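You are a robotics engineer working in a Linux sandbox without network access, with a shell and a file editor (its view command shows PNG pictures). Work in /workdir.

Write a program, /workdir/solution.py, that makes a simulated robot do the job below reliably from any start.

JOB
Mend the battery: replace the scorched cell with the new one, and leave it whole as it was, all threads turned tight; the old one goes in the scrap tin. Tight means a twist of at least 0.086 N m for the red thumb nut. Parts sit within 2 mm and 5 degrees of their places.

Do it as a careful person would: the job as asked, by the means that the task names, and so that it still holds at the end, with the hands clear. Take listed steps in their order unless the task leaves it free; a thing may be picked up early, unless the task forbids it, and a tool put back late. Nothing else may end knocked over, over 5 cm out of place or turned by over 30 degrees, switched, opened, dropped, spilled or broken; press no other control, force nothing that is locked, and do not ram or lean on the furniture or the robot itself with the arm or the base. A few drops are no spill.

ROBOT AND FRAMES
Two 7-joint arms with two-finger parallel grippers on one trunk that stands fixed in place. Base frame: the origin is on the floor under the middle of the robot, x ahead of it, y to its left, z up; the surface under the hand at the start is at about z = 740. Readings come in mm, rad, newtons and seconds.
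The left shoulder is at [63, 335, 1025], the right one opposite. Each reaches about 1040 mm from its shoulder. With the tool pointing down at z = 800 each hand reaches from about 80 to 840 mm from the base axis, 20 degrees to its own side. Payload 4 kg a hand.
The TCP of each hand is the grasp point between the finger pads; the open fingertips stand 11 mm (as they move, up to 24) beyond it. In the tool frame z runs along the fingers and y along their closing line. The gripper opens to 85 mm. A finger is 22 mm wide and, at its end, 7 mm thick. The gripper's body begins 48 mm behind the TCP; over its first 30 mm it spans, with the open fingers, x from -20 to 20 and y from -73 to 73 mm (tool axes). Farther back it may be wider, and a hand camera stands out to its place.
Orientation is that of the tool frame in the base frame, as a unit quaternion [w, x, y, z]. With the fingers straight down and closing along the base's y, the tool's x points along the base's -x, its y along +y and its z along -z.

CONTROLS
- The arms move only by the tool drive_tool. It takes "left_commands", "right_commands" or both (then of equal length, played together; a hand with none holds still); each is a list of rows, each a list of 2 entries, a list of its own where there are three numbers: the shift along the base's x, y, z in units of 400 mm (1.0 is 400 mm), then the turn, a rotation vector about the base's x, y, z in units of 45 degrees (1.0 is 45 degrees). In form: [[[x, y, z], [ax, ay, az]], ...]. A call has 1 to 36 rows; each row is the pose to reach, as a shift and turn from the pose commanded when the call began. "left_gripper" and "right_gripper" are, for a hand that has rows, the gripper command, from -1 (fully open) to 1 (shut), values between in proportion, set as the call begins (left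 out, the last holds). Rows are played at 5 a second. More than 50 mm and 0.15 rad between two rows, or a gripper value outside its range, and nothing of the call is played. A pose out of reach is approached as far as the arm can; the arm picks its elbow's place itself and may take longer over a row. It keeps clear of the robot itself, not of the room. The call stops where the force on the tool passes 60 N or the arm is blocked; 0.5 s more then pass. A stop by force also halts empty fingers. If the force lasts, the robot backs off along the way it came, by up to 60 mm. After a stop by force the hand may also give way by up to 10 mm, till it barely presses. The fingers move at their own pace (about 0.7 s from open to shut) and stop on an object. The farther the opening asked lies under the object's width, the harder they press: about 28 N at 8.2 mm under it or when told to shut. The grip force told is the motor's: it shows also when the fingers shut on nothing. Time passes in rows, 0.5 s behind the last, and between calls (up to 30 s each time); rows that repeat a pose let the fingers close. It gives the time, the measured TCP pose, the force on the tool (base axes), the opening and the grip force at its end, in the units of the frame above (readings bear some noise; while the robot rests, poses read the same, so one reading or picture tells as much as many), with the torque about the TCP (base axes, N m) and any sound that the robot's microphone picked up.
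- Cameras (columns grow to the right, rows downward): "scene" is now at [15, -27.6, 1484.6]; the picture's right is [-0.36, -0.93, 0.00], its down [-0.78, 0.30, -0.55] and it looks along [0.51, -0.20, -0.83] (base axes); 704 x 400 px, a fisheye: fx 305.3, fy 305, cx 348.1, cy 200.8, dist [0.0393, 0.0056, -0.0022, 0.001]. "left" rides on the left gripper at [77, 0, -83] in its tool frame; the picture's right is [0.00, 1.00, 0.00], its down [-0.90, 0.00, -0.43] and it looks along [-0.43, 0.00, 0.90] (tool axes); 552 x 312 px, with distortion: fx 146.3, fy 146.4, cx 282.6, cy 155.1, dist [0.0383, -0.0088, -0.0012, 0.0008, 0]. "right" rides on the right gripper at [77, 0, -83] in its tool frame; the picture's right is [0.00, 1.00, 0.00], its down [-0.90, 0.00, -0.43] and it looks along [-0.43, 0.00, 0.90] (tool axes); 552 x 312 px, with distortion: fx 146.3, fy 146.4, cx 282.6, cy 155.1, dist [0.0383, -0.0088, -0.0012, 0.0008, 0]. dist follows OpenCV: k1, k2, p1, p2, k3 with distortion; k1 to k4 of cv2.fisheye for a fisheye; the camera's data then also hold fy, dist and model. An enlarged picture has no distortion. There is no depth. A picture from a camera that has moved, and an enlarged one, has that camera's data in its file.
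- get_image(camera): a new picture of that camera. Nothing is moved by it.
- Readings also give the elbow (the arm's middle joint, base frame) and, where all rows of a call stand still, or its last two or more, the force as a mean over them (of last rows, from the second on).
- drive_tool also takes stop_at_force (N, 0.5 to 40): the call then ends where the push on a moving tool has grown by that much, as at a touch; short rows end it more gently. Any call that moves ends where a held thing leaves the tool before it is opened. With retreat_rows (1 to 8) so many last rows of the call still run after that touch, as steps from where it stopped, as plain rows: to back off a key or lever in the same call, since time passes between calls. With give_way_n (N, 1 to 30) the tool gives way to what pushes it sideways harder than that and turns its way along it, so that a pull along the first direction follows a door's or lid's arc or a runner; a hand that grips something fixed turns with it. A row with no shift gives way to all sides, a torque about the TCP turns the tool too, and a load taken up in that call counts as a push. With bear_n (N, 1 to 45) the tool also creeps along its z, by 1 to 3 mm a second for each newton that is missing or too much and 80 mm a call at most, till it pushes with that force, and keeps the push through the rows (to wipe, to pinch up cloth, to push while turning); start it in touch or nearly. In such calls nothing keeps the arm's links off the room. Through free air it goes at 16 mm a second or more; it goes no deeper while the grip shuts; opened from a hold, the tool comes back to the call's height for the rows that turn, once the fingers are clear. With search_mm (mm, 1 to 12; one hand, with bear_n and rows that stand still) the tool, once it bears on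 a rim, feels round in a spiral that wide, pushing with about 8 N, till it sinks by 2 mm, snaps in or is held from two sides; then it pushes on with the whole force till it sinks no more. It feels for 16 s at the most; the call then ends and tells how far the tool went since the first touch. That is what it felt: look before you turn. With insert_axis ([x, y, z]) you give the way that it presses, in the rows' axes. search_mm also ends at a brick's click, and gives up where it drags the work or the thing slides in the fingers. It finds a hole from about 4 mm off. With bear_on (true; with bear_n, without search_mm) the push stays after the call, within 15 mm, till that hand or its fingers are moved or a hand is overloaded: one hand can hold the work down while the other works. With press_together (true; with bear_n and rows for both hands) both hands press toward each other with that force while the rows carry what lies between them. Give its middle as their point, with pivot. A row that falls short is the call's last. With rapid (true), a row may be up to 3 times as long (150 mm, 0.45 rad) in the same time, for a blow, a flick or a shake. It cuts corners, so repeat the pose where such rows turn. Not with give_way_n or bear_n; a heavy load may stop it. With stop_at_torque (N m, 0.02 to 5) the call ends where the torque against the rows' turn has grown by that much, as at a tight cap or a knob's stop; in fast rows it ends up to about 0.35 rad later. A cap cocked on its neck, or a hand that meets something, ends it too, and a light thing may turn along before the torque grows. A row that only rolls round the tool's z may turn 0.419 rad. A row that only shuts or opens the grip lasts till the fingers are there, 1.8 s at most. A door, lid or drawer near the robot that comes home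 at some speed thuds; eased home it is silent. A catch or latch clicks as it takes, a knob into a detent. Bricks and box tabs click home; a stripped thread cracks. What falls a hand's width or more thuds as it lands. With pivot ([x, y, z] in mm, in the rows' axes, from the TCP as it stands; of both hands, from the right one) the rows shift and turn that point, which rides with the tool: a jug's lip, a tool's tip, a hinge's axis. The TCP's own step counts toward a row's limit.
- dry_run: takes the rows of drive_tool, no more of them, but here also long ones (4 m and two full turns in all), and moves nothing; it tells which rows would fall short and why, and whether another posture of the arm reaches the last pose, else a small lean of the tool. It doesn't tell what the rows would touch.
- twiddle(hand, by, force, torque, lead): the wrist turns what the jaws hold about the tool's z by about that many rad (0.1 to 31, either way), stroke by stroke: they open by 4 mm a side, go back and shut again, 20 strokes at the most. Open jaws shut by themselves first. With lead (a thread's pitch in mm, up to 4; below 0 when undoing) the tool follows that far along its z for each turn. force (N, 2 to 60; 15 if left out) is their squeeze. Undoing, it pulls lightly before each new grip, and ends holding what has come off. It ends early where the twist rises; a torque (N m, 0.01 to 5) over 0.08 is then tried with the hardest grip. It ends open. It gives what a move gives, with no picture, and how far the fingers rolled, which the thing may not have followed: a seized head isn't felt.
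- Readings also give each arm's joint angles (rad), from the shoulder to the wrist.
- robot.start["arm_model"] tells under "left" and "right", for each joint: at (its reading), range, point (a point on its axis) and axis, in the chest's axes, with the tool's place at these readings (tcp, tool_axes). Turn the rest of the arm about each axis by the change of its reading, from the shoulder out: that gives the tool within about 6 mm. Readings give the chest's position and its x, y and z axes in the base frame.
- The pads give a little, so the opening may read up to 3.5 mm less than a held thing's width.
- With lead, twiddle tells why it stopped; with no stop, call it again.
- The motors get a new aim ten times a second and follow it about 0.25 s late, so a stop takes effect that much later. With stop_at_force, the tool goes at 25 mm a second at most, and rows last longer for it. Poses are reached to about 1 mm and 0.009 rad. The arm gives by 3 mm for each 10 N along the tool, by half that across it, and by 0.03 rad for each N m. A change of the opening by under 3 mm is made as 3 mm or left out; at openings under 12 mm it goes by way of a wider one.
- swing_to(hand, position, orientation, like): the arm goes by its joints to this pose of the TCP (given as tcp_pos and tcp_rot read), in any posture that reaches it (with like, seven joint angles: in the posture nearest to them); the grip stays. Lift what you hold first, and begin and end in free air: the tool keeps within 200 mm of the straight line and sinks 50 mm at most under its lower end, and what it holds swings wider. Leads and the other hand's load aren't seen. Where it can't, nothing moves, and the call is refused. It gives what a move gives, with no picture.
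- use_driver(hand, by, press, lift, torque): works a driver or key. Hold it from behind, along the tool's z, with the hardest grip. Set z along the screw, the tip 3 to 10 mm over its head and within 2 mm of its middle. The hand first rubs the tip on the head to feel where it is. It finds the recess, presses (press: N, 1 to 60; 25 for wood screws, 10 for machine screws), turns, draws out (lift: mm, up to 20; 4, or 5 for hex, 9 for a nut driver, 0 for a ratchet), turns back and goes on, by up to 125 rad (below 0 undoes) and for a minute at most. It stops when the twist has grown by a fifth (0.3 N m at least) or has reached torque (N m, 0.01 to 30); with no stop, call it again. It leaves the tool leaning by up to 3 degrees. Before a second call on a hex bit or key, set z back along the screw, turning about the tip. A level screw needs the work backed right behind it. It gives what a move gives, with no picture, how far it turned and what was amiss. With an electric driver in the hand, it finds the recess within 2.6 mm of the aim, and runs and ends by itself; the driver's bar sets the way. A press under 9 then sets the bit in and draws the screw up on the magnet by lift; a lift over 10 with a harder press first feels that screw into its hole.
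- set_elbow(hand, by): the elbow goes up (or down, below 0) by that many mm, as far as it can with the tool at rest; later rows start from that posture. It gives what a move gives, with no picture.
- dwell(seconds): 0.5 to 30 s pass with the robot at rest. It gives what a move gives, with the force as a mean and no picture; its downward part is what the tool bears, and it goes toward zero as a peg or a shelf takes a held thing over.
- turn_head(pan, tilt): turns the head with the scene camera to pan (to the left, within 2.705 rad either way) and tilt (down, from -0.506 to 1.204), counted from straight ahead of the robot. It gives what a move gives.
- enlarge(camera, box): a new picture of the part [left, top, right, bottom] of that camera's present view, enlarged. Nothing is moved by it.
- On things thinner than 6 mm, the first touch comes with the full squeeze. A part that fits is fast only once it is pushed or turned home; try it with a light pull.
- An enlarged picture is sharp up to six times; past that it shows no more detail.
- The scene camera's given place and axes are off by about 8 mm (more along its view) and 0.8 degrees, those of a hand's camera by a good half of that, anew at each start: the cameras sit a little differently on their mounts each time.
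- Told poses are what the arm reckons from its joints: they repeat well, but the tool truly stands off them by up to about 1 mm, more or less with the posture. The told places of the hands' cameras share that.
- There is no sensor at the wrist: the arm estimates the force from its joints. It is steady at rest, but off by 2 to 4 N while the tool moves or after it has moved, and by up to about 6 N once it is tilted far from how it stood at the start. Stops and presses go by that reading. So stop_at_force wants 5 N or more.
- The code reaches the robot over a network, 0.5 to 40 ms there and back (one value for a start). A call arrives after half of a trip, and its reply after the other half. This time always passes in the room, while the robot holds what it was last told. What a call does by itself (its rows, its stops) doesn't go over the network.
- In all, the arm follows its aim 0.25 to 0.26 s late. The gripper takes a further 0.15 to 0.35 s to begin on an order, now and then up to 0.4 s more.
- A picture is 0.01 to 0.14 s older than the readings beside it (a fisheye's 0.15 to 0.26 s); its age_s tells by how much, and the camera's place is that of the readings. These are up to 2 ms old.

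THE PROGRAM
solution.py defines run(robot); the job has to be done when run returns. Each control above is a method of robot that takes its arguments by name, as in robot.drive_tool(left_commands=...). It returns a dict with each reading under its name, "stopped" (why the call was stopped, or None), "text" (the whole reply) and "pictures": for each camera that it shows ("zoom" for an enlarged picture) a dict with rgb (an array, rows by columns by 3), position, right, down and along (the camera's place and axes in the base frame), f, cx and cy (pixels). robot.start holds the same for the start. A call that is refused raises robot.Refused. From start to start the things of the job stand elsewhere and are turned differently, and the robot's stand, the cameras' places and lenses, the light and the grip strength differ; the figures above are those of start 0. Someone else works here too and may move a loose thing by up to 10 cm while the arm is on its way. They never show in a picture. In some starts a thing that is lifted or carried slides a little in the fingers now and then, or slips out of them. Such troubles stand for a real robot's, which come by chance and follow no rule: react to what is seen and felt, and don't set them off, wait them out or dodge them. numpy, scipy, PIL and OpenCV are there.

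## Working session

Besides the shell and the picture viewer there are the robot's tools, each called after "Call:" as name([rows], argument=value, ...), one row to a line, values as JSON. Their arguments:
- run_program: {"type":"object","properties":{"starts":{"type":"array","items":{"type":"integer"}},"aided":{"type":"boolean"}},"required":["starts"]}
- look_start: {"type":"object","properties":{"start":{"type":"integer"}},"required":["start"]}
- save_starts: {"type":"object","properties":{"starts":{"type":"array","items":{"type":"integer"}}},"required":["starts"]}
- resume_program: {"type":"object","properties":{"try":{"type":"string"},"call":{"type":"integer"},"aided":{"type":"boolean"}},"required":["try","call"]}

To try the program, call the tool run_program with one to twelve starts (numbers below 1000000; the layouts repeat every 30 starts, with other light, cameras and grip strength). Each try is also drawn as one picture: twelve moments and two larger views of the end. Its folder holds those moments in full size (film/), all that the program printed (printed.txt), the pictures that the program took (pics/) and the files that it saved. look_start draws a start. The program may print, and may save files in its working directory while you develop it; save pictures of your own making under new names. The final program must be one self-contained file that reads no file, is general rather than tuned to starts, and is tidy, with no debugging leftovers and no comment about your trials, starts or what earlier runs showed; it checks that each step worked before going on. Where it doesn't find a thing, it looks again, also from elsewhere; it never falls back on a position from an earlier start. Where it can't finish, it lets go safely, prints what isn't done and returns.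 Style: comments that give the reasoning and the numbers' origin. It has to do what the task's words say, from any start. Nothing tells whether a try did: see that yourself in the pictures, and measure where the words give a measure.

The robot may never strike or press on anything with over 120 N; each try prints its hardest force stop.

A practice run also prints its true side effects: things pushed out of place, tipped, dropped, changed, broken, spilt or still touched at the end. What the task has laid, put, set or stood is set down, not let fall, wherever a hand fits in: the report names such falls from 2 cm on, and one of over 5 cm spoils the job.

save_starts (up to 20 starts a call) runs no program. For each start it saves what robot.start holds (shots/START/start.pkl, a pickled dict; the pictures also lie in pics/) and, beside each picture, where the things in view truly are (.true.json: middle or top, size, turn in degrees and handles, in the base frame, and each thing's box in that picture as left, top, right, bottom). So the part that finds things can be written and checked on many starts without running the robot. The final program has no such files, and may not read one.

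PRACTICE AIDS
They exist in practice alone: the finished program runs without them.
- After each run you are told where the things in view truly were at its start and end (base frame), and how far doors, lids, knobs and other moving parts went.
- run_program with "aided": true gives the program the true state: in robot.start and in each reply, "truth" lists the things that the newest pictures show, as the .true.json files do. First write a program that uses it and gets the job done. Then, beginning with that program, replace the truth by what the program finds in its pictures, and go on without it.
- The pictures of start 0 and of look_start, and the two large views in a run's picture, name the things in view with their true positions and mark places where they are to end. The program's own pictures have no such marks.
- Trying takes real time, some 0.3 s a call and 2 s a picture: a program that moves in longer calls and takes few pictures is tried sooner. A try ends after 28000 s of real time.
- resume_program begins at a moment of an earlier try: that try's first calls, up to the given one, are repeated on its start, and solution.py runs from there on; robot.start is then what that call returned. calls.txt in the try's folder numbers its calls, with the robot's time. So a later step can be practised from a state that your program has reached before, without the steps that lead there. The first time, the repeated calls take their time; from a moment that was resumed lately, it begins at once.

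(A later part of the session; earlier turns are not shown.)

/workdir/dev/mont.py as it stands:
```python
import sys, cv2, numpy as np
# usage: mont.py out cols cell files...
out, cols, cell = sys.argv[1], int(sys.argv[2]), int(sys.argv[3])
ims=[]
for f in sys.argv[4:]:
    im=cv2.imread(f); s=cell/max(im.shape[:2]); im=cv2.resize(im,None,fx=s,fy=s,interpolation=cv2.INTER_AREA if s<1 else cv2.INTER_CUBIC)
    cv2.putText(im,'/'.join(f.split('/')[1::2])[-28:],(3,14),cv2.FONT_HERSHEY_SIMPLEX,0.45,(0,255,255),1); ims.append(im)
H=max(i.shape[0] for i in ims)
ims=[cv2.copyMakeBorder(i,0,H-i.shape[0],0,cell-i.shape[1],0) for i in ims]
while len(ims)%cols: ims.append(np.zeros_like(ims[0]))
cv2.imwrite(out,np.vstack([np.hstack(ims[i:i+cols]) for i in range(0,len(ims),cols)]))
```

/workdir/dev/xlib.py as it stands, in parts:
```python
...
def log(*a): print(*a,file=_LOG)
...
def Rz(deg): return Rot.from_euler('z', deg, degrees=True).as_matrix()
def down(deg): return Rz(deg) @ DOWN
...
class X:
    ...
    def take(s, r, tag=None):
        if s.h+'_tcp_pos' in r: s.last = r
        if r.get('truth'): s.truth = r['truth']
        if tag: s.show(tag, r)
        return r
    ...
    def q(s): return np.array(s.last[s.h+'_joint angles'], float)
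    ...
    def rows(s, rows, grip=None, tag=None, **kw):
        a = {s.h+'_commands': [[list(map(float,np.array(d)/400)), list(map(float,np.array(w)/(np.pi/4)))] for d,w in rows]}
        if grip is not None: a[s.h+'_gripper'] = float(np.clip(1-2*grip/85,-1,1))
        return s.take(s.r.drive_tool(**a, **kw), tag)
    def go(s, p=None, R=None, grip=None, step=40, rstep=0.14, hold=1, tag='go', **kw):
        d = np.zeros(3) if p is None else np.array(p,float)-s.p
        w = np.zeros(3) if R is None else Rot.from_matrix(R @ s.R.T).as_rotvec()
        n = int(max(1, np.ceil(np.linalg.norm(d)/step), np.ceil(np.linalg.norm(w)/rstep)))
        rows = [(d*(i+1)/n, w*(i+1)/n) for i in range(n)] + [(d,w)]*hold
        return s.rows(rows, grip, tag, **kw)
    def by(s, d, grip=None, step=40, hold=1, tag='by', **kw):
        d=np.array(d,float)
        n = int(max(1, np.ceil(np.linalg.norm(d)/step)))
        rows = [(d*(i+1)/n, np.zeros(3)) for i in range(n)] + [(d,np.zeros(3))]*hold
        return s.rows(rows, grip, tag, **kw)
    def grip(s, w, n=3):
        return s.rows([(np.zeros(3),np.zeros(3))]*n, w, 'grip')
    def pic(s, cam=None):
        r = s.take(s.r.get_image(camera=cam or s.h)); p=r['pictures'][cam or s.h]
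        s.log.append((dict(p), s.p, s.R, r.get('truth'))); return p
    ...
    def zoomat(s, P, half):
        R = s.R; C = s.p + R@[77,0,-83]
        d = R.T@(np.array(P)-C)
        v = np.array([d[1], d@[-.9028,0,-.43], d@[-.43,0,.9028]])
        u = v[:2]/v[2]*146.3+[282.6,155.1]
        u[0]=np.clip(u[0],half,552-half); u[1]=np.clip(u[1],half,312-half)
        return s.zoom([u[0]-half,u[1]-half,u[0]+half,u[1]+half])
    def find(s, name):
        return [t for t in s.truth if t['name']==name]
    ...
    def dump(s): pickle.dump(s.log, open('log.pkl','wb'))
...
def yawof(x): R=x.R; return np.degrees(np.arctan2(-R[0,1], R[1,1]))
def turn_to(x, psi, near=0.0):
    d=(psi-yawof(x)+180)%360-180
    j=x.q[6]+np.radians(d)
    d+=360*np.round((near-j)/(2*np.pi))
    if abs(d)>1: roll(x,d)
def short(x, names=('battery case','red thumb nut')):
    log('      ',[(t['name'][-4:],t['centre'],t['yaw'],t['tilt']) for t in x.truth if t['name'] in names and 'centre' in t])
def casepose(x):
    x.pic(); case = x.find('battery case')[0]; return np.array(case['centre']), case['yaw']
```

View /workdir/v/a.png

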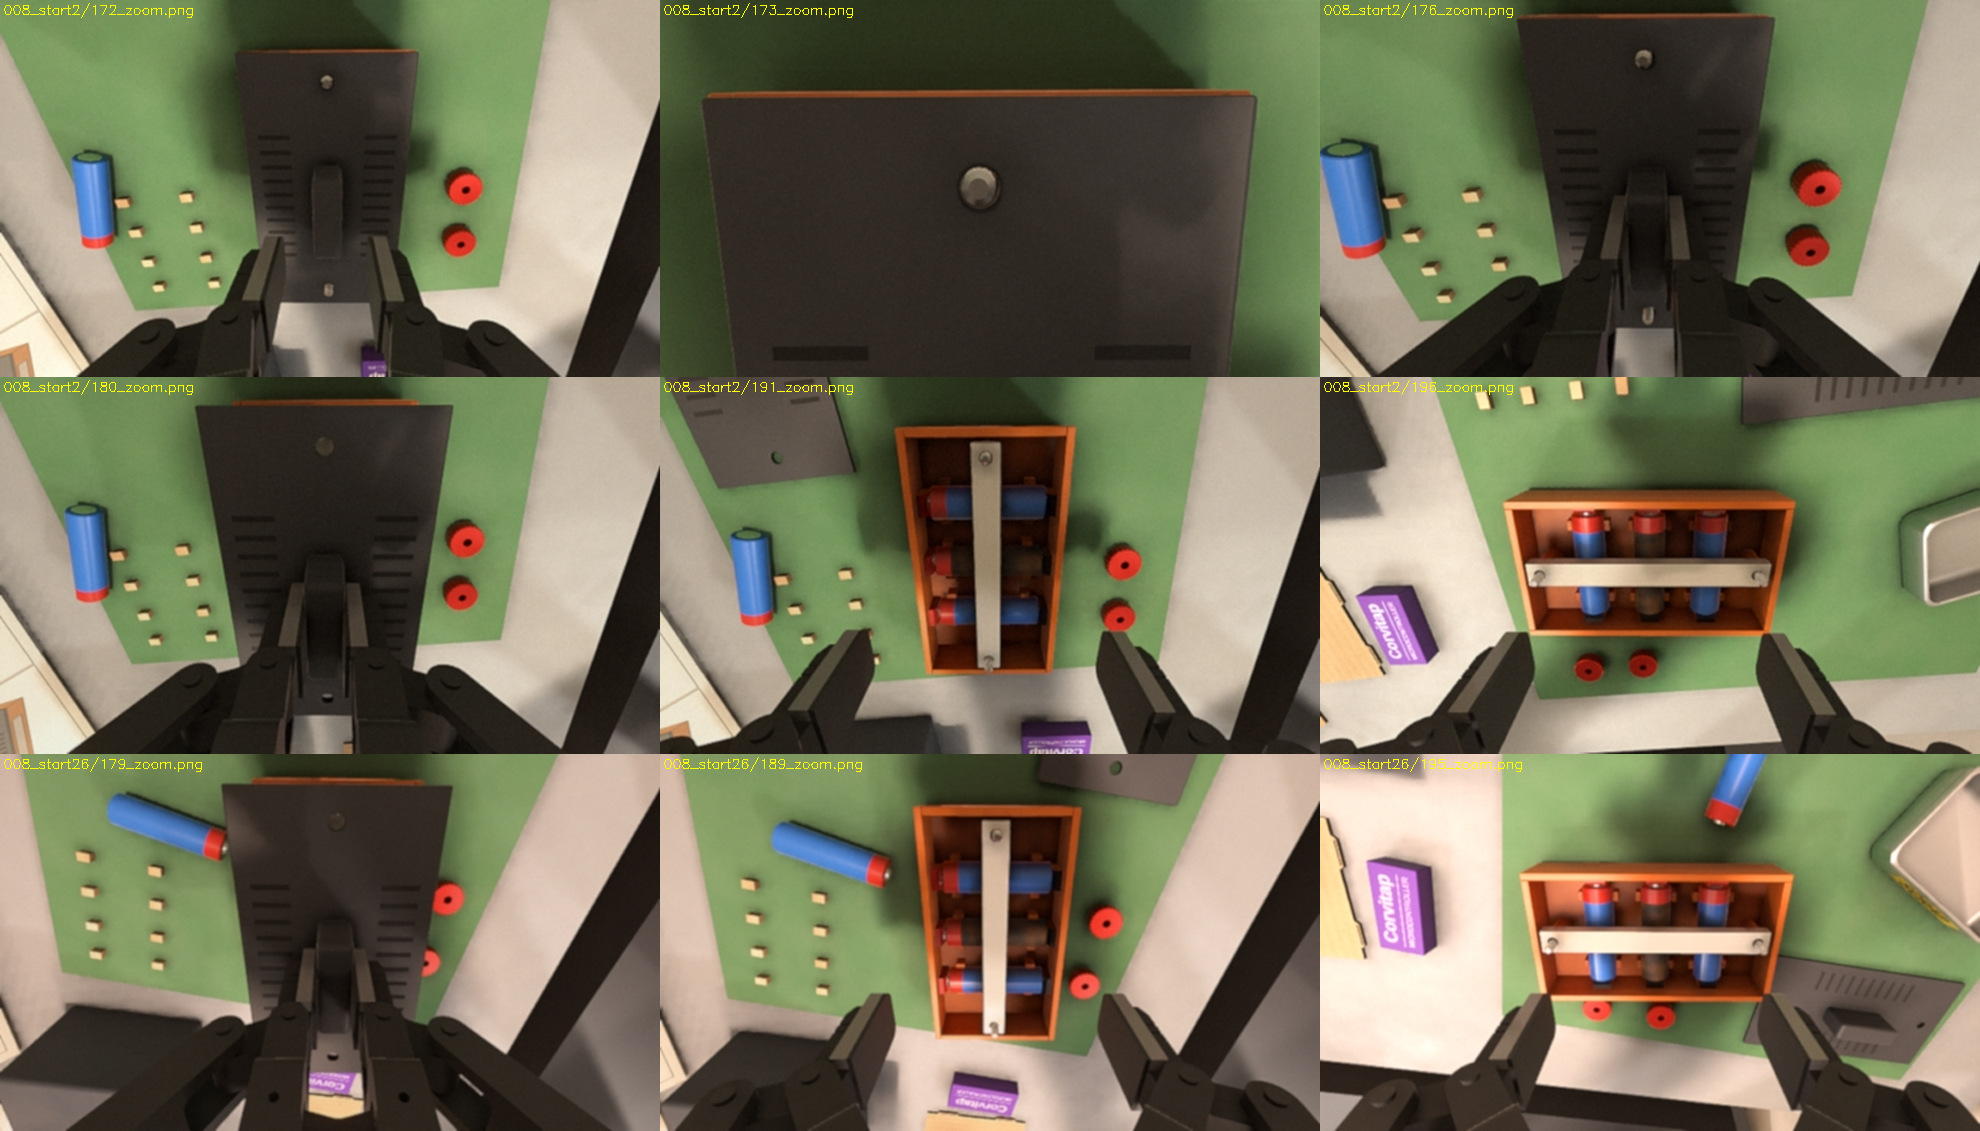

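```bash
cd /workdir; cat > dev/m.py <<'EOF'
N=('battery case','white clamp bar','scorched cell','cell','battery case lid','red thumb nut')
def at(x,p,psi,**k):
    x.go(p,down(psi),**k)
def run(robot):
    x = X(robot); x.v=False
    x.take(robot.set_elbow(hand='right',by=200),'elbow')
    c,yaw=casepose(x); c=c.astype(float)
    x.zoomat(c,45)
    turn_to(x,yaw+180); at(x,[c[0],c[1],830],yaw+180,grip=26)
    x.zoomat(c+Rz(yaw)@[62,0,10],25)
    at(x,[c[0],c[1],801],yaw+180); x.zoomat(c,90); x.grip(0,1); barp=x.p
    x.by([0,0,15],step=4); x.by([0,0,20]); x.zoomat(c+[0,0,35],90); short(x,N)
    at(x,[280,-500,835],90); at(x,[280,-500,778],90); x.by([0,0,-20], step=2, stop_at_force=6); barpark=x.p
    x.grip(26,1); x.by([0,0,70]); 
    turn_to(x,yaw+270); at(x,[c[0],c[1],830],yaw+270,grip=27); x.zoomat(c,70); x.zoomat(c+Rz(yaw)@[0,30,0],25); short(x,N)
    at(x,[c[0],c[1],784],yaw+270,step=10,stop_at_force=8); x.zoomat(c,50); x.grip(0,1)
    for i in range(5): x.by([0,0,3])
    x.by([0,0,30]); x.zoomat(c+[0,0,30],60); short(x,N)
    tin=[t for t in x.find('scrap tin')][0]; tp=tin.get('top',tin.get('centre'))
    at(x,[tp[0],tp[1],830],yaw+270); turn_to(x,tin['yaw']+180); at(x,[tp[0],tp[1],792],tin['yaw']+180)
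    x.by([0,0,-20], step=2, stop_at_force=6); x.grip(27,1); x.by([0,0,60]); x.zoomat(tp,70); short(x,N)
    at(x,[c[0],c[1],840],yawof(x)); turn_to(x,yaw+270); at(x,[c[0],c[1],820],yaw+270,grip=60); x.zoomat(c,60); x.zoomat(c+Rz(yaw)@[0,33,-7],20); x.zoomat(c+Rz(yaw)@[0,-33,-7],20)
    at(x,[c[0],c[1],840],yaw+270); turn_to(x,yaw+180); at(x,[c[0],c[1],820],yaw+180); x.zoomat(c,60); x.by([0,0,30])
    x.pic(); cell=[t for t in x.find('cell') if t['centre'][0]>520][0]; q=np.array(cell['centre']); log(cell)
    psi=cell['yaw']+90
    at(x,[q[0],q[1],850],yawof(x)); turn_to(x,psi); at(x,[q[0],q[1],820],psi,grip=34); x.zoomat(q,70)
    x.dump()
EOF
cat dev/xlib.py dev/m.py > solution.py
```

```text
(no output)
```

Call:
resume_program(try="008_start2", call=168, aided=true)

```text
start 2: the program ran to its end; ended at 360 s after 54 calls; force stops 0; side effects: none; picture: runs/009_start2/film.png
truly, at the start (base frame, mm): battery case middle [418.0, -406.0, 772.0], turned -102.0 degrees; battery case lid middle [418.0, -406.0, 797.0], turned -102.0 degrees; cell middle [573.0, -406.0, 759.0], turned -19.0 degrees; red thumb nut middle [431.0, -345.0, 793.0], turned -102.0 degrees; red thumb nut middle [405.0, -466.0, 793.0], turned -102.0 degrees; scrap tin top [411.0, -618.0, 754.0], turned -74.0 degrees; scrap tin middle [411.0, -618.0, 761.0], turned -74.0 degrees; green kit board middle [439.0, -479.0, 748.0], turned -91.0 degrees; label middle [475.0, -190.0, 816.0], turned -90.0 degrees; mailer right lid wing middle [550.0, -50.0, 741.0], turned to 0.0 degrees (shut 90.0, open 0.0); label feeder middle [536.0, -190.0, 777.0], turned -90.0 degrees; mailer right back ear middle [462.0, -60.0, 741.0], turned to 0.0 degrees (shut 90.0, open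 0.0); mailer lid middle [549.0, 50.0, 741.0], turned to -0.0 degrees (shut 90.0, open 0.0); mailer back wall middle [463.0, 50.0, 741.0], turned to -0.0 degrees (shut 90.0, open 0.0); mailer tuck flap middle [632.0, 50.0, 741.0], turned to -0.0 degrees (shut 90.0, open 0.0); mailer leaflet middle [786.0, 50.0, 873.0], turned -90.0 degrees
truly, at the end (base frame, mm): battery case middle [411.0, -618.0, 792.0], turned -164.0 degrees; white clamp bar middle [279.0, -500.0, 744.0], turned -90.0 degrees; battery case lid middle [530.0, -539.0, 764.0], turned -90.0 degrees; cell middle [445.0, -608.0, 785.0], turned -164.0 degrees; cell middle [572.0, -406.0, 759.0], turned -19.0 degrees; cell middle [376.0, -628.0, 785.0], turned -164.0 degrees; red thumb nut middle [330.0, -350.0, 756.0], turned -110.0 degrees; red thumb nut middle [330.0, -392.0, 756.0], turned -20.0 degrees; scorched cell middle [411.0, -618.0, 785.0], turned -164.0 degrees; scrap tin top [411.0, -619.0, 754.0], turned -74.0 degrees; green kit board middle [439.0, -479.0, 748.0], turned -91.0 degrees; battery leaflet middle [761.0, -411.0, 873.0], turned -89.0 degrees; label feeder middle [536.0, -190.0, 777.0], turned -90.0 degrees; label middle [475.0, -190.0, 816.0], turned -90.0 degrees; scrap tin middle [411.0, -619.0, 761.0], turned -74.0 degrees; microcontroller middle [375.0, -212.0, 748.0], turned -4.0 degrees
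truly, parts that move: mailer right lid wing turns from 90 (shut) to 0 (open) degrees: 0 at the start, 0 to 0 on the way, 0 at the end; mailer right back ear turns from 90 (shut) to 0 (open) degrees: 0 at the start, 0 to 0 on the way, 0 at the end; mailer lid turns from 90 (shut) to 0 (open) degrees: -0 at the start, -0 to -0 on the way, -0 at the end; mailer back wall turns from 90 (shut) to 0 (open) degrees: -0 at the start, -0 to -0 on the way, -0 at the end; mailer tuck flap turns from 90 (shut) to 0 (open) degrees: -0 at the start, -0 to -0 on the way, -0 at the end; mailer right inner wall turns from 90 (shut) to 0 (open) degrees: 0 at the start, 0 to 0 on the way, 0 at the end; mailer right wall top turns from 90 (shut) to 0 (open) degrees: 0 at the start, 0 to 0 on the way, 0 at the end; mailer right outer wall turns from 90 (shut) to 0 (open) degrees: -0 at the start, -0 to -0 on the way, -0 at the end
```

```bash
cd /workdir; cat runs/009_start2/log.txt | sed 's/ T=.* w=/ w=/' | cut -c1-330; python3 dev/mont.py v/a.png 4 500 $(ls runs/009_start2/pics/*zoom.png)
```

```text
[elbow] t=312.5 p=[415.5, -406.7, 860.4] yaw=173.9 z=[0.12 0.11] F=[-0.8, -0.8, 1.0] w=85.2 gf=0.1 j7=0.445  ['right hand out of reach, approached as far as the arm can: row 1']
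[roll] t=314.1 p=[415.8, -405.8, 860.8] yaw=83.9 z=[ 0.08 -0.09] F=[-1.0, 0.7, 1.6] w=85.2 gf=0.1 j7=-0.351  
[go] t=315.7 p=[415.6, -406.7, 829.5] yaw=84.0 z=[-0.31  0.34] F=[-0.1, 1.2, 0.9] w=26.0 gf=0.0 j7=-0.312  
[go] t=316.6 p=[416.0, -405.6, 801.3] yaw=84.0 z=[-0.02 -0.32] F=[1.0, -0.2, 1.8] w=26.0 gf=0.1 j7=-0.271  
[grip] t=317.7 p=[416.0, -405.6, 801.2] yaw=84.0 z=[-0.02 -0.32] F=[0.7, -0.3, 1.5] w=14.0 gf=28.0 j7=-0.271  
[by] t=319.2 p=[416.0, -405.3, 816.3] yaw=84.0 z=[-0.1 -0.4] F=[-0.8, -1.3, 1.2] w=14.0 gf=28.0 j7=-0.295  
[by] t=320.1 p=[415.8, -405.3, 835.7] yaw=84.0 z=[-0.02 -0.32] F=[-0.1, -0.5, 2.3] w=14.0 gf=28.0 j7=-0.325  
       [('case', [416.0, -406.0, 772.0], -96.0, 0), (' bar', [416.0, -405.0, 814.0], -96.0, 0), (' lid', [530.0, -539.0, 764.0], -90.0, 0), ('cell', [419.0, -370.0, 765.0], -96.0, 0), ('cell', [572.0, -406.0, 759.0], -19.0, 11), ('cell', [412.0, -442.0, 765.0], -96.0, 0), (' nut', [330.0, -350.0, 756.0], -110.0, 0), (' nut', [33
[go] t=322.0 p=[279.9, -500.2, 835.2] yaw=89.9 z=[0.   0.32] F=[1.4, 0.0, 1.9] w=14.0 gf=27.4 j7=0.34  
[go] t=323.1 p=[280.3, -500.5, 778.1] yaw=90.0 z=[ 0.08 -0.08] F=[0.9, -0.1, 1.8] w=14.0 gf=27.6 j7=0.501  
[by] t=324.5 p=[280.1, -500.5, 774.7] yaw=90.0 z=[ 0.   -0.16] F=[0.9, 1.2, 2.6] w=14.0 gf=27.8 j7=0.511 stopped in row 5 (right hand): the force on the tool changed by as much as was asked; the  
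[grip] t=325.8 p=[280.1, -500.5, 774.6] yaw=90.0 z=[ 0.   -0.16] F=[0.5, 0.0, 0.6] w=26.0 gf=0.0 j7=0.511  
[by] t=326.9 p=[280.5, -500.1, 844.8] yaw=89.8 z=[ 0.08 -0.08] F=[0.4, 0.7, 0.3] w=26.0 gf=0.1 j7=0.307  
[roll] t=328.4 p=[281.2, -500.5, 844.6] yaw=174.4 z=[-0.12 -0.11] F=[0.3, 0.2, 0.7] w=26.0 gf=0.0 j7=0.89  
[go] t=330.2 p=[415.3, -405.5, 829.8] yaw=174.0 z=[0.36 0.21] F=[-0.5, -0.4, 0.9] w=26.0 gf=0.1 j7=0.497  
       [('case', [416.0, -406.0, 772.0], -96.0, 0), (' bar', [279.0, -500.0, 744.0], -90.0, 0), (' lid', [530.0, -539.0, 764.0], -90.0, 0), ('cell', [419.0, -370.0, 765.0], -96.0, 0), ('cell', [572.0, -406.0, 759.0], -19.0, 11), ('cell', [412.0, -442.0, 765.0], -96.0, 0), (' nut', [330.0, -350.0, 756.0], -110.0, 0), (' nut', [33
[go] t=332.7 p=[416.0, -405.8, 784.0] yaw=173.6 z=[ 0.1  -0.24] F=[0.3, -1.2, 2.9] w=26.0 gf=0.0 j7=0.553  
[grip] t=334.0 p=[415.9, -406.2, 784.2] yaw=173.6 z=[ 0.1  -0.24] F=[0.1, -0.8, 2.6] w=18.4 gf=27.9 j7=0.553  
[by] t=334.9 p=[415.9, -406.1, 786.5] yaw=173.6 z=[ 0.22 -0.24] F=[0.2, -1.5, -1.1] w=18.4 gf=27.9 j7=0.55  
[by] t=335.9 p=[416.1, -406.5, 789.7] yaw=173.6 z=[ 0.22 -0.24] F=[1.0, -1.3, -2.3] w=18.4 gf=27.8 j7=0.545  
[by] t=336.8 p=[416.1, -406.2, 792.8] yaw=173.6 z=[ 0.1  -0.24] F=[1.1, -0.8, -0.5] w=18.4 gf=27.9 j7=0.539  
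[by] t=337.7 p=[416.0, -406.4, 795.7] yaw=173.6 z=[ 0.22 -0.24] F=[-0.9, -0.6, -2.0] w=18.4 gf=27.9 j7=0.534  
[by] t=338.6 p=[415.9, -406.3, 798.8] yaw=173.6 z=[ 0.22 -0.24] F=[0.2, 0.3, -2.2] w=18.4 gf=27.2 j7=0.527  
[by] t=339.5 p=[415.4, -406.0, 828.9] yaw=173.6 z=[ 0.1  -0.24] F=[0.0, -1.2, -2.8] w=18.4 gf=27.5 j7=0.475  
       [('case', [415.0, -406.0, 817.0], -96.0, 0), (' bar', [279.0, -500.0, 744.0], -90.0, 0), (' lid', [530.0, -539.0, 764.0], -90.0, 0), ('cell', [419.0, -370.0, 810.0], -96.0, 0), ('cell', [572.0, -406.0, 759.0], -19.0, 11), ('cell', [411.0, -442.0, 810.0], -96.0, 0), (' nut', [330.0, -350.0, 756.0], -110.0, 0), (' nut', [33
[go] t=341.5 p=[411.0, -618.2, 830.0] yaw=174.2 z=[-0.23  0.01] F=[-0.4, 0.9, -3.3] w=18.4 gf=27.9 j7=0.925  
[roll] t=342.8 p=[412.0, -618.0, 829.9] yaw=106.3 z=[0.28 0.37] F=[-0.1, 0.5, -0.9] w=18.4 gf=27.6 j7=0.297  
[go] t=343.7 p=[412.2, -619.0, 801.8] yaw=105.7 z=[0.23 0.11] F=[0.1, 1.6, 21.8] w=18.0 gf=28.5 j7=0.312  
[by] t=344.9 p=[411.7, -619.0, 802.2] yaw=105.7 z=[ 0.34 -0.12] F=[1.8, 1.8, 2.7] w=18.0 gf=27.4 j7=0.314 stopped in row 3 (right hand): the force on the tool changed by as much as was asked; the  
[grip] t=345.9 p=[410.9, -617.8, 800.9] yaw=105.7 z=[-0.25  0.05] F=[1.5, 0.0, 2.6] w=26.8 gf=0.1 j7=0.307  
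[by] t=347.1 p=[410.3, -618.0, 861.3] yaw=105.7 z=[-0.09  0.07] F=[1.8, -2.9, -0.3] w=26.8 gf=0.0 j7=0.241  
       [('case', [411.0, -618.0, 792.0], -164.0, 0), (' bar', [279.0, -500.0, 744.0], -90.0, 0), (' lid', [530.0, -539.0, 764.0], -90.0, 0), ('cell', [445.0, -608.0, 785.0], -164.0, 0), ('cell', [572.0, -406.0, 759.0], -19.0, 11), ('cell', [376.0, -628.0, 785.0], -164.0, 0), (' nut', [330.0, -350.0, 756.0], -110.0, 0), (' nut', 
[go] t=349.0 p=[416.1, -405.7, 840.1] yaw=105.8 z=[-0.21 -0.27] F=[1.1, -0.7, 2.0] w=26.8 gf=0.0 j7=-0.037  
[roll] t=350.2 p=[415.8, -406.5, 840.1] yaw=174.4 z=[ 0.21 -0.47] F=[-0.9, -0.6, 0.8] w=26.8 gf=0.0 j7=0.555  
[go] t=351.6 p=[416.4, -405.6, 820.0] yaw=173.8 z=[0.01 0.23] F=[1.2, 0.3, 2.4] w=60.0 gf=0.1 j7=0.593  
[go] t=352.6 p=[415.2, -406.3, 840.0] yaw=173.8 z=[0.01 0.23] F=[-2.3, -1.0, -1.2] w=60.0 gf=0.0 j7=0.553  
[roll] t=354.3 p=[416.5, -405.5, 839.9] yaw=83.5 z=[ 0.32 -0.02] F=[-1.3, 0.7, 0.4] w=60.0 gf=0.1 j7=-0.473  
[go] t=355.2 p=[415.5, -406.7, 820.0] yaw=84.1 z=[-0.16  0.01] F=[0.1, -0.8, 1.9] w=60.0 gf=0.1 j7=-0.431  
[by] t=356.1 p=[415.8, -406.3, 849.7] yaw=84.1 z=[-0.16  0.01] F=[-1.5, -0.5, 0.8] w=60.0 gf=0.1 j7=-0.494  
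{'name': 'cell', 'centre': [572.0, -406.0, 759.0], 'size': [18.0, 65.0, 18.0], 'yaw': -19.0, 'tilt': 11, 'foot_top_z': [748.0, 770.0]}
[go] t=357.6 p=[571.8, -406.3, 849.9] yaw=84.2 z=[-0.32  0.02] F=[1.2, -0.5, 1.4] w=60.0 gf=0.1 j7=-0.782  
[roll] t=358.4 p=[571.7, -406.3, 850.3] yaw=71.0 z=[-0.16  0.03] F=[0.7, -0.9, 2.1] w=60.0 gf=0.1 j7=-0.981  
[go] t=359.8 p=[572.2, -406.0, 820.1] yaw=71.0 z=[ 0.16 -0.03] F=[0.3, 0.3, 1.6] w=34.0 gf=0.1 j7=-0.955  
```

View /workdir/v/a.png

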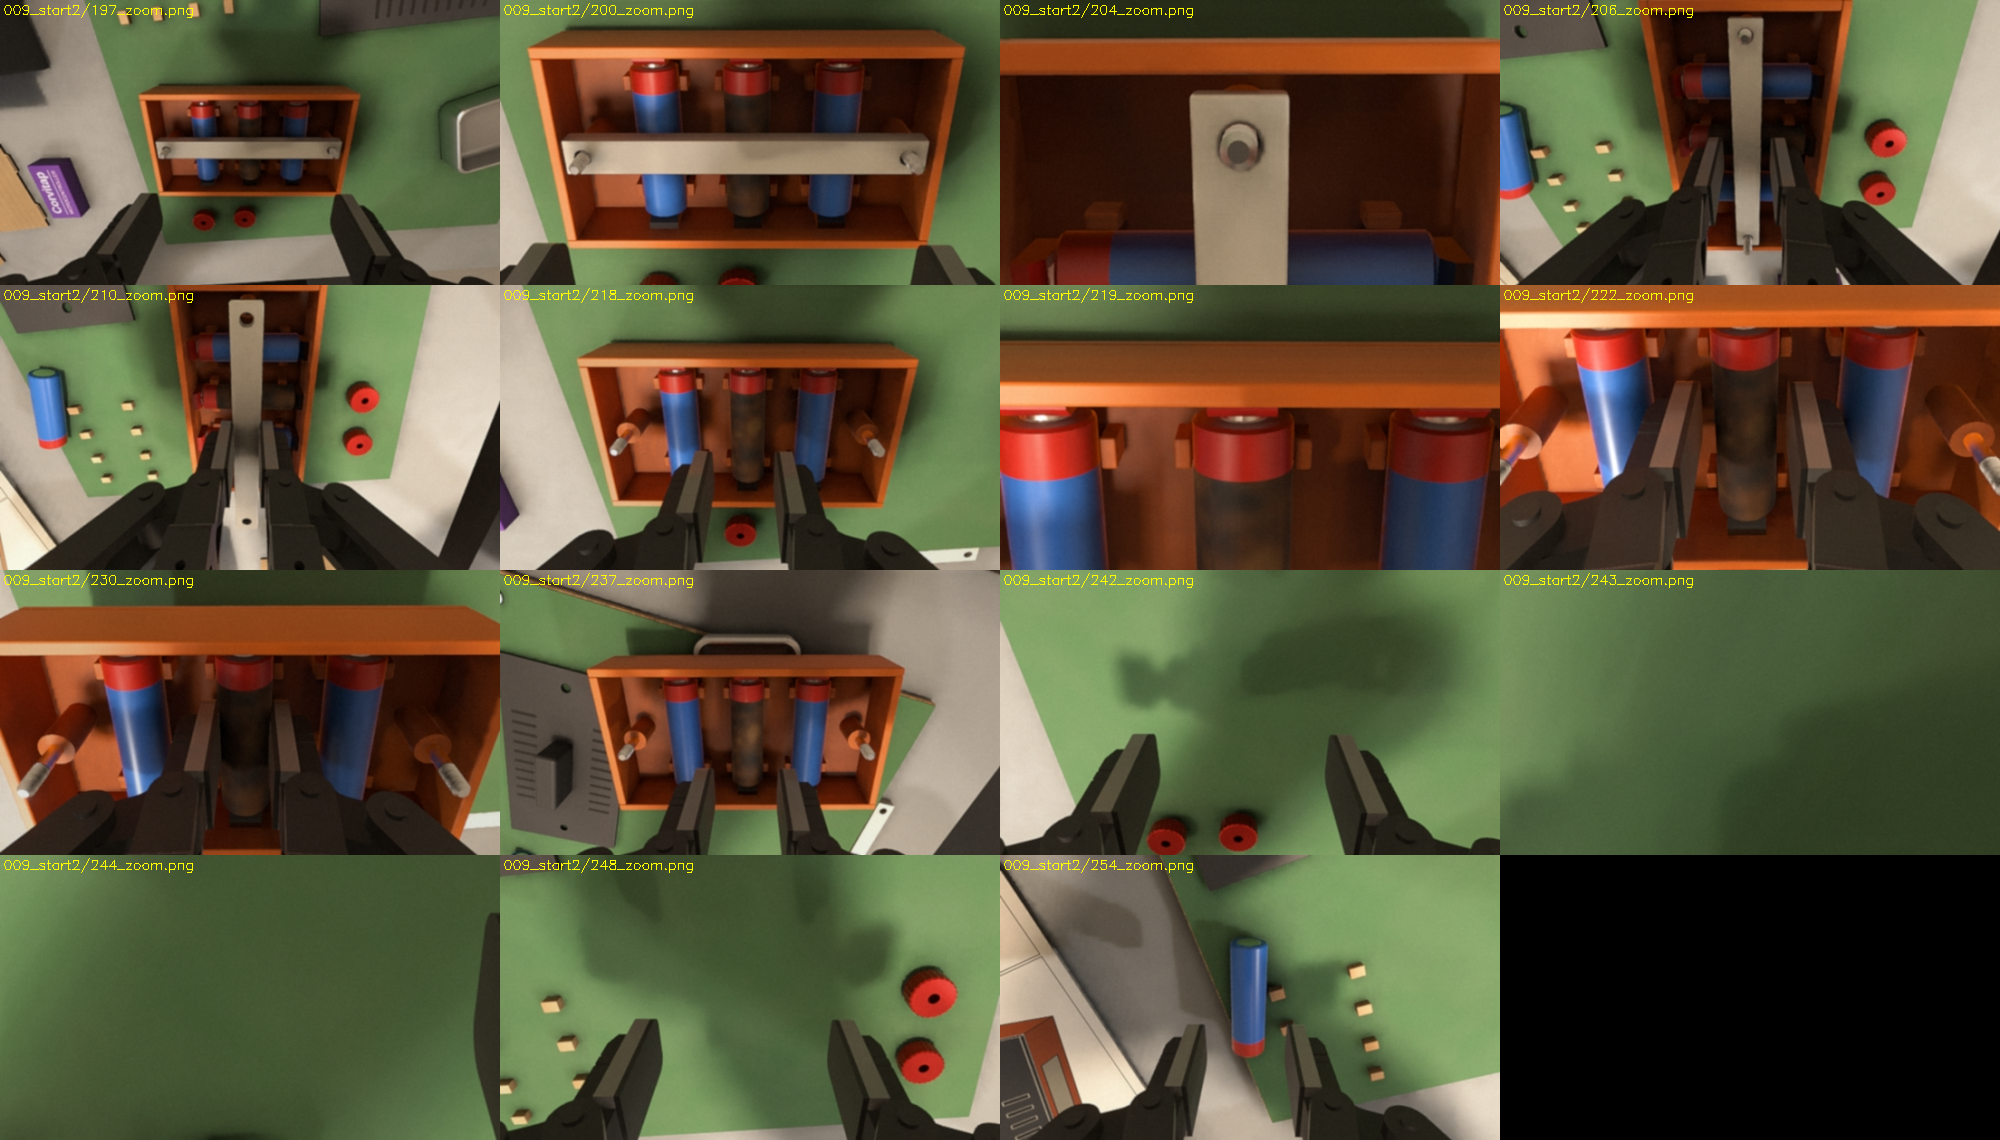

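```bash
cd /workdir; cat > dev/pre.py <<'EOF'
N=('battery case','scorched cell')
def at(x,p,psi,**k):
    x.go(p,down(psi),**k)
def bar_off(x):
    x.take(x.r.set_elbow(hand='right',by=200),'elbow')
    c,yaw=casepose(x); c=c.astype(float)
    turn_to(x,yaw+180); at(x,[c[0],c[1],830],yaw+180,grip=26)
    at(x,[c[0],c[1],801],yaw+180); x.grip(0,1)
    x.by([0,0,35],step=8)
    at(x,[280,-500,835],90); at(x,[280,-500,774],90); x.by([0,0,-12], step=2, stop_at_force=8)
    x.grip(26,1); x.by([0,0,70]); 
    turn_to(x,yaw+270); at(x,[c[0],c[1],830],yaw+270,grip=27)
    log('-----')
    return c,yaw
EOF
cat > dev/m.py <<'EOF'
def run(robot):
    x = X(robot); x.v=False
    c,yaw=bar_off(x)
    a=Rz(yaw)@[1,0,0]; b=Rz(yaw)@[0,1,0]
    for sgn in (1,-1):
        at(x,[c[0],c[1],784],yaw+270,step=15); x.grip(0,1)
        x.by([0,0,-2.5])
        piv=np.array([c[0],c[1],757])-sgn*24*b
        for i in range(4):
            w=a*sgn*np.radians(3)
            x.rows([(np.zeros(3),w/2),(np.zeros(3),w)],None,'tilt',pivot=[float(v) for v in piv-x.p]); x.zoomat(c,50); short(x,N)
        cell=x.find('scorched cell')[0]; case=x.find('battery case')[0]
        if cell['centre'][2]-case['centre'][2]>-5.5:
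            x.by([0,0,10]); x.zoomat(c,50); short(x,N); x.by([0,0,30]); x.zoomat(c,50); short(x,N); return
        w=-a*sgn*np.radians(12)
        x.rows([(np.zeros(3),w*(i+1)/4) for i in range(4)],None,'tilt',pivot=[float(v) for v in piv-x.p]); x.grip(27,1); x.by([0,0,40])
        c,yaw=casepose(x); c=c.astype(float); short(x,N); at(x,[c[0],c[1],820],yaw+270)
EOF
cat dev/xlib.py dev/pre.py dev/m.py > solution.py
```

```text
(no output)
```

Call:
resume_program(try="008_start2", call=168, aided=true)

```text
start 2: the program ran to its end; ended at 353 s after 46 calls; force stops 0; side effects: none; picture: runs/010_start2/film.png
truly, at the start (base frame, mm): battery case middle [418.0, -406.0, 772.0], turned -102.0 degrees; battery case lid middle [418.0, -406.0, 797.0], turned -102.0 degrees; cell middle [573.0, -406.0, 759.0], turned -19.0 degrees; red thumb nut middle [431.0, -345.0, 793.0], turned -102.0 degrees; red thumb nut middle [405.0, -466.0, 793.0], turned -102.0 degrees; scrap tin top [411.0, -618.0, 754.0], turned -74.0 degrees; scrap tin middle [411.0, -618.0, 761.0], turned -74.0 degrees; green kit board middle [439.0, -479.0, 748.0], turned -91.0 degrees; label middle [475.0, -190.0, 816.0], turned -90.0 degrees; mailer right lid wing middle [550.0, -50.0, 741.0], turned to 0.0 degrees (shut 90.0, open 0.0); label feeder middle [536.0, -190.0, 777.0], turned -90.0 degrees; mailer right back ear middle [462.0, -60.0, 741.0], turned to 0.0 degrees (shut 90.0, open 0.0); mailer lid middle [549.0, 50.0, 741.0], turned to -0.0 degrees (shut 90.0, open 0.0); mailer back wall middle [463.0, 50.0, 741.0], turned to -0.0 degrees (shut 90.0, open 0.0); mailer tuck flap middle [632.0, 50.0, 741.0], turned to -0.0 degrees (shut 90.0, open 0.0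); mailer leaflet middle [786.0, 50.0, 873.0], turned -90.0 degrees
truly, at the end (base frame, mm): battery case middle [416.0, -406.0, 772.0], turned -96.0 degrees; white clamp bar middle [281.0, -500.0, 744.0], turned -90.0 degrees; battery case lid middle [530.0, -539.0, 764.0], turned -90.0 degrees; cell middle [419.0, -370.0, 765.0], turned -96.0 degrees; cell middle [572.0, -406.0, 759.0], turned -19.0 degrees; cell middle [412.0, -442.0, 765.0], turned -96.0 degrees; red thumb nut middle [330.0, -350.0, 756.0], turned -110.0 degrees; red thumb nut middle [330.0, -392.0, 756.0], turned -20.0 degrees; scorched cell middle [416.0, -406.0, 765.0], turned -96.0 degrees; scrap tin top [411.0, -618.0, 754.0], turned -74.0 degrees; green kit board middle [439.0, -479.0, 748.0], turned -91.0 degrees; microcontroller middle [375.0, -212.0, 748.0], turned -4.0 degrees; scrap tin middle [411.0, -618.0, 761.0], turned -74.0 degrees; label middle [475.0, -190.0, 816.0], turned -90.0 degrees; label feeder middle [536.0, -190.0, 777.0], turned -90.0 degrees; mailer right inner wall middle [375.0, -139.0, 741.0], turned to 0.0 degrees (shut 90.0, open 0.0)
truly, parts that move: mailer right lid wing turns from 90 (shut) to 0 (open) degrees: 0 at the start, 0 to 0 on the way, 0 at the end; mailer right back ear turns from 90 (shut) to 0 (open) degrees: 0 at the start, 0 to 0 on the way, 0 at the end; mailer lid turns from 90 (shut) to 0 (open) degrees: -0 at the start, -0 to -0 on the way, -0 at the end; mailer back wall turns from 90 (shut) to 0 (open) degrees: -0 at the start, -0 to -0 on the way, -0 at the end; mailer tuck flap turns from 90 (shut) to 0 (open) degrees: -0 at the start, -0 to -0 on the way, -0 at the end; mailer right inner wall turns from 90 (shut) to 0 (open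) degrees: 0 at the start, 0 to 0 on the way, 0 at the end
```

```bash
cd /workdir; sed -n '/-----/,$p' runs/010_start2/log.txt | cut -c1-230
```

```text
-----
[go] t=330.6 p=[415.4, -406.7, 783.9] yaw=174.0 z=[ 0.11 -0.12] F=[0.9, -0.2, 1.8] T=[-0.15, 0.07, 0.05] w=26.0 gf=0.0 j7=0.555  
[grip] t=331.7 p=[415.4, -406.4, 784.0] yaw=174.0 z=[ 0.11 -0.01] F=[1.1, 0.4, 1.9] T=[-0.08, 0.03, 0.02] w=18.4 gf=27.6 j7=0.555  
[by] t=332.6 p=[415.4, -406.4, 784.0] yaw=174.0 z=[ 0.11 -0.01] F=[0.1, 0.2, 6.6] T=[-0.08, 0.07, 0.03] w=18.4 gf=28.0 j7=0.555  
[tilt] t=333.5 p=[414.1, -406.5, 784.4] yaw=174.0 z=[ 2.87 -0.03] F=[-0.4, -0.9, 5.6] T=[0.02, 0.35, 0.01] w=18.4 gf=27.7 j7=0.602  
       [('case', [415.0, -406.0, 773.0], -96.0, 1), ('cell', [416.0, -406.0, 766.0], -96.0, 1)]
[tilt] t=334.4 p=[412.8, -406.4, 784.9] yaw=174.2 z=[ 5.72 -0.29] F=[-0.9, 0.2, 5.5] T=[-0.11, 0.18, 0.0] w=18.4 gf=27.9 j7=0.646  
       [('case', [415.0, -406.0, 774.0], -96.0, 3), ('cell', [415.0, -406.0, 767.0], -96.0, 3)]
[tilt] t=335.3 p=[411.4, -406.3, 785.8] yaw=174.1 z=[ 8.78 -0.46] F=[-0.5, 0.5, 5.2] T=[0.26, 0.12, 0.06] w=18.4 gf=27.7 j7=0.705  
       [('case', [414.0, -406.0, 775.0], -96.0, 4), ('cell', [415.0, -406.0, 768.0], -96.0, 5)]
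[tilt] t=336.2 p=[409.7, -406.0, 786.9] yaw=174.0 z=[11.48 -0.83] F=[-0.1, -0.9, 5.5] T=[0.14, 0.37, 0.21] w=18.4 gf=27.6 j7=0.752  
       [('case', [413.0, -406.0, 776.0], -96.0, 7), ('cell', [414.0, -406.0, 769.0], -96.0, 7)]
[tilt] t=337.6 p=[414.9, -406.2, 784.0] yaw=173.8 z=[0.59 0.31] F=[-2.7, 0.5, 6.4] T=[-0.14, -0.09, -0.16] w=18.4 gf=27.4 j7=0.613  
[grip] t=338.9 p=[414.8, -406.2, 784.0] yaw=173.8 z=[0.7  0.19] F=[0.9, 0.8, 0.2] T=[-0.18, 0.03, -0.2] w=26.8 gf=0.1 j7=0.613  
[by] t=339.8 p=[415.8, -406.5, 822.2] yaw=173.8 z=[0.36 0.32] F=[1.6, -1.0, -0.3] T=[0.1, 0.23, 0.07] w=26.8 gf=0.1 j7=0.534  
       [('case', [415.0, -406.0, 772.0], -96.0, 0), ('cell', [415.0, -406.0, 765.0], -96.0, 0)]
[go] t=340.7 p=[415.0, -405.8, 819.9] yaw=173.8 z=[-0.34  0.02] F=[0.4, 0.4, 2.2] T=[-0.16, -0.01, -0.07] w=26.8 gf=0.0 j7=0.522  
[go] t=342.0 p=[414.7, -406.2, 783.7] yaw=174.3 z=[-0.01 -0.23] F=[0.4, -0.9, 2.1] T=[0.11, 0.08, 0.22] w=26.8 gf=0.1 j7=0.592  
[grip] t=343.3 p=[414.7, -406.1, 783.9] yaw=174.3 z=[ 0.1  -0.23] F=[0.5, -0.3, 2.7] T=[0.07, 0.06, 0.17] w=18.4 gf=27.7 j7=0.59  
[by] t=344.2 p=[414.7, -406.2, 783.9] yaw=174.3 z=[ 0.1  -0.23] F=[-0.8, -0.3, 9.4] T=[0.07, 0.08, 0.18] w=18.4 gf=27.7 j7=0.592  
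[tilt] t=345.1 p=[415.9, -406.4, 785.0] yaw=174.0 z=[-2.4   0.13] F=[-0.9, 0.0, 5.7] T=[-0.16, -0.12, -0.03] w=18.4 gf=28.0 j7=0.555  
       [('case', [416.0, -406.0, 773.0], -96.0, 2), ('cell', [416.0, -406.0, 766.0], -96.0, 2)]
[tilt] t=346.1 p=[417.4, -406.5, 785.9] yaw=174.0 z=[-5.48  0.52] F=[-1.8, -0.2, 7.3] T=[0.0, -0.06, -0.01] w=18.4 gf=28.1 j7=0.52  
       [('case', [417.0, -406.0, 774.0], -96.0, 4), ('cell', [416.0, -406.0, 767.0], -96.0, 4)]
[tilt] t=347.0 p=[419.2, -406.7, 787.2] yaw=174.1 z=[-8.31  0.88] F=[-1.5, -2.8, 5.3] T=[0.24, -0.29, -0.11] w=18.4 gf=27.7 j7=0.492  
       [('case', [418.0, -406.0, 775.0], -96.0, 6), ('cell', [417.0, -406.0, 769.0], -96.0, 6)]
[tilt] t=347.9 p=[421.0, -406.8, 788.3] yaw=174.0 z=[-11.12   1.27] F=[-3.0, -3.1, 6.7] T=[0.11, -0.43, -0.12] w=18.4 gf=27.9 j7=0.468  
       [('case', [419.0, -406.0, 777.0], -96.0, 8), ('cell', [418.0, -406.0, 770.0], -96.0, 8)]
[tilt] t=349.2 p=[415.1, -406.0, 782.8] yaw=174.0 z=[-0.34  0.02] F=[0.8, 0.7, 7.6] T=[-0.08, 0.67, -0.03] w=18.4 gf=28.1 j7=0.583  
[grip] t=350.7 p=[415.1, -406.0, 782.8] yaw=174.0 z=[-0.34  0.02] F=[1.5, 0.2, 1.5] T=[-0.13, 0.39, -0.04] w=26.8 gf=0.1 j7=0.581  
[by] t=351.6 p=[415.3, -406.1, 821.5] yaw=174.2 z=[ 0.22 -0.13] F=[0.6, -0.4, 1.8] T=[-0.18, 0.15, 0.03] w=26.8 gf=0.0 j7=0.515  
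       [('case', [416.0, -406.0, 772.0], -96.0, 0), ('cell', [416.0, -406.0, 765.0], -96.0, 1)]
[go] t=352.6 p=[415.2, -406.1, 819.4] yaw=174.2 z=[ 0.11 -0.12] F=[-1.4, -1.0, 0.5] T=[0.11, -0.35, -0.04] w=26.8 gf=0.1 j7=0.518  
```

```bash
cd /workdir; cat > dev/kin.py <<'EOF'
class Kin:
    def __init__(s, m, chest):
        s.at=np.array(m['at']); s.pt=np.array(m['point'])+chest; s.ax=np.array(m['axis']); s.ax/=np.linalg.norm(s.ax,axis=1)[:,None]
        s.tcp=np.array(m['tcp'])+chest; s.R0=np.array(m['tool_axes']).T; s.lim=np.array(m['range'])
    def fk(s,q):
        R=np.eye(3); t=np.zeros(3); P=[];A=[]
        for i in range(7):
            P.append(R@s.pt[i]+t); A.append(R@s.ax[i])
            Ri=Rot.from_rotvec(s.ax[i]*(q[i]-s.at[i])).as_matrix()
            t=t+R@(s.pt[i]-Ri@s.pt[i]); R=R@Ri
        return R@s.tcp+t, R@s.R0, np.array(P), np.array(A)
    def ik(s,p,R,q0,q3=0.0):
        q=np.array(q0,float)
        for it in range(200):
            t,Rt,P,A=s.fk(q)
            e=np.r_[(p-t)/300, Rot.from_matrix(R@Rt.T).as_rotvec(), q3-q[2]]
            if np.abs(e).max()<1e-4: return q
            J=np.vstack([np.cross(A,t-P).T/300, A.T, np.eye(7)[2]])
            d=np.linalg.solve(J.T@J+1e-4*np.eye(7),J.T@e); q+=d*min(1,0.3/np.abs(d).max())
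        return None
def tilted(phi, tilt):
    h=np.array([np.cos(np.radians(phi)),np.sin(np.radians(phi)),0]); t=np.radians(tilt)
    z=-h*np.sin(t)-np.array([0,0,np.cos(t)]); xx=-h*np.cos(t)+np.array([0,0,np.sin(t)])
    return np.stack([xx,np.cross(z,xx),z],1)
def reach(w): return 11+np.sqrt(57.15**2-(w/2-5)**2)-43.1
EOF
python3 - <<'EOF'
import pickle,json,numpy as np
from scipy.spatial.transform import Rotation as Rot
np.set_printoptions(precision=2, suppress=True, linewidth=200)
exec(open('/workdir/dev/kin.py').read())
for s in range(30):
    d=pickle.load(open(f'/workdir/shots/{s}/start.pkl','rb'))
    T=[t for c in ['scene','right','left'] for t in json.load(open(f'/workdir/shots/{s}/pics/000_{c}.true.json'))['things'] if t['name']=='battery case'][0]
    K=Kin(d['arm_model']['left'],np.array(d['chest position']))
    c=np.array(T['centre']); ax=T['yaw']+180
    phi=np.clip(115,ax-20,ax+20); R=tilted(phi,55)
    tip=c+50*np.array([np.cos(np.radians(ax)),np.sin(np.radians(ax)),0]); tip[2]=783
    p=tip+R@[11,0,-reach(76)]
    q=K.ik(p,R,d['left_joint angles'])
    if s in(0,2,4,6,11,12,13,17,22,23,26,28) or q is None: print(s,ax,phi,np.array(d['left_joint angles']),q, None if q is None else K.fk(q)[2][3])
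d=pickle.load(open(f'/workdir/shots/2/start.pkl','rb'))
K=Kin(d['arm_model']['right'],np.array(d['chest position']))
for p in ([330,-300,780],[400,-460,812],[480,-630,812],[690,-320,775],[620,-600,785],[300,-600,775]):
    for q3 in (0,0.5,-0.5):
        q=K.ik(np.array(p,float),Rot.from_euler('z',90,degrees=True).as_matrix()@np.diag([-1.,1,-1]),d['right_joint angles'],q3); print(p,q,K.fk(q)[2][3])
EOF
```

```text
0 95.0 115.0 [ 0.58  0.43 -0.41  1.33  0.17  1.42  2.16] [ 1.15  1.07  0.    1.42 -3.2   0.3   3.18] [ 214.18   -5.33 1226.86]
2 78.0 98.0 [ 0.67  0.78  0.06  0.64 -0.04  1.73  2.51] [ 0.91  1.05 -0.    1.49 -2.13  0.5   2.51] [ 287.16   45.44 1235.76]
4 86.0 106.0 [ 0.92  0.44  0.07  1.32 -0.03  1.38  2.3 ] [ 1.13  1.23  0.    0.98 -1.74  0.13  1.83] [ 233.45  -26.68 1164.98]
6 98.0 115.0 [ 0.78  0.37 -0.03  1.44  0.01  1.34  2.33] [ 1.12  1.31 -0.    0.79 -0.16  0.09  0.16] [ 242.3   -32.77 1134.88]
11 101.0 115.0 [ 0.81  0.63  0.07  0.79 -0.04  1.72  2.38] [ 1.18  1.28 -0.    0.84 -2.57 -0.07  2.55] [ 219.34  -40.87 1143.62]
12 75.0 95.0 [ 0.93  0.42  0.12  1.33 -0.05  1.39  2.33] [ 1.    1.32  0.    0.75 -1.19  0.42  1.44] [ 284.3   -10.75 1128.75]
13 127.0 115.0 [ 0.58  0.75 -0.14  0.63  0.09  1.76  2.48] [ 1.22  1.08 -0.    1.4  -3.37  0.3   3.32] [ 193.51  -15.44 1224.65]
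17 99.0 115.0 [ 0.88  0.43  0.01  1.16 -0.    1.55  2.27] [ 1.08  1.29 -0.    0.83 -0.64  0.08  0.67] [ 256.25  -23.31 1141.63]
22 124.0 115.0 [ 0.63  0.87 -0.27  0.51  0.21  1.78  2.38] [ 1.06  1.02 -0.    1.58 -3.    0.41  3.05] [ 238.21   19.59 1246.13]
23 39.0 59.0 [ 0.54  0.71 -0.16  0.76  0.11  1.68  2.49] [ 0.77  1.51  0.    0.29 -1.    1.25  1.64] [ 366.5    42.55 1050.34]
26 94.0 114.0 [ 0.74  0.67 -0.18  0.88  0.11  1.6   2.27] [ 1.02  0.93 -0.    1.88 -2.96  0.64  3.07] [ 240.71   44.64 1275.72]
28 82.0 102.0 [ 0.92  0.45  0.07  1.33 -0.03  1.36  2.29] [ 1.06  1.23 -0.    0.99 -1.62  0.25  1.8 ] [ 259.72  -12.03 1166.62]
[330, -300, 780] [ 0.11  0.49 -0.    2.42  0.    0.23 -1.68] [ 258.47 -314.34 1395.34]
[330, -300, 780] [ 0.48  0.52  0.5   2.43 -0.8   0.34 -0.84] [ 251.75 -236.32 1387.29]
[330, -300, 780] [-0.27  0.56 -0.5   2.4   0.84  0.35 -2.54] [ 270.37 -394.85 1383.28]
[400, -460, 812] [-0.37  0.51  0.    2.1   0.    0.53 -1.2 ] [ 248.8  -408.78 1392.37]
[400, -460, 812] [-0.    0.54  0.5   2.12 -0.46  0.59 -0.74] [ 278.73 -336.68 1384.06]
[400, -460, 812] [-0.73  0.57 -0.5   2.09  0.48  0.59 -1.68] [ 223.16 -485.   1380.26]
[480, -630, 812] [-0.62  0.74  0.    1.57  0.    0.83 -0.95] [ 288.19 -500.54 1334.36]
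[480, -630, 812] [-0.32  0.78  0.5   1.59 -0.45  0.89 -0.58] [ 341.11 -430.73 1321.13]
[480, -630, 812] [-0.92  0.81 -0.5   1.56  0.46  0.89 -1.32] [ 239.75 -574.22 1316.48]
[690, -320, 775] [ 0.01  1.02 -0.    1.08 -0.    1.04 -1.58] [ 419.15 -330.46 1243.79]
[690, -320, 775] [ 0.23  1.06  0.5   1.09 -0.49  1.1  -1.3 ] [ 419.29 -252.08 1229.22]
[690, -320, 775] [-0.19  1.08 -0.5   1.07  0.5   1.1  -1.87] [ 422.27 -407.69 1224.05]
[620, -600, 785] [-0.45  0.99 -0.    1.12 -0.    1.03 -1.12] [ 374.15 -488.31 1255.52]
[620, -600, 785] [-0.23  1.02  0.5   1.13 -0.48  1.1  -0.83] [ 410.14 -417.41 1241.  ]
[620, -600, 785] [-0.67  1.05 -0.5   1.11  0.49  1.09 -1.41] [ 342.06 -560.02 1235.89]
[300, -600, 775] [-0.85  0.6   0.    2.14  0.    0.41 -0.72] [ 212.23 -510.68 1372.9 ]
[300, -600, 775] [-0.49  0.63  0.5   2.15 -0.63  0.5  -0.1 ] [ 279.68 -453.17 1361.79]
[300, -600, 775] [-1.21  0.67 -0.5   2.12  0.66  0.51 -1.36] [ 146.13 -572.96 1357.35]
```

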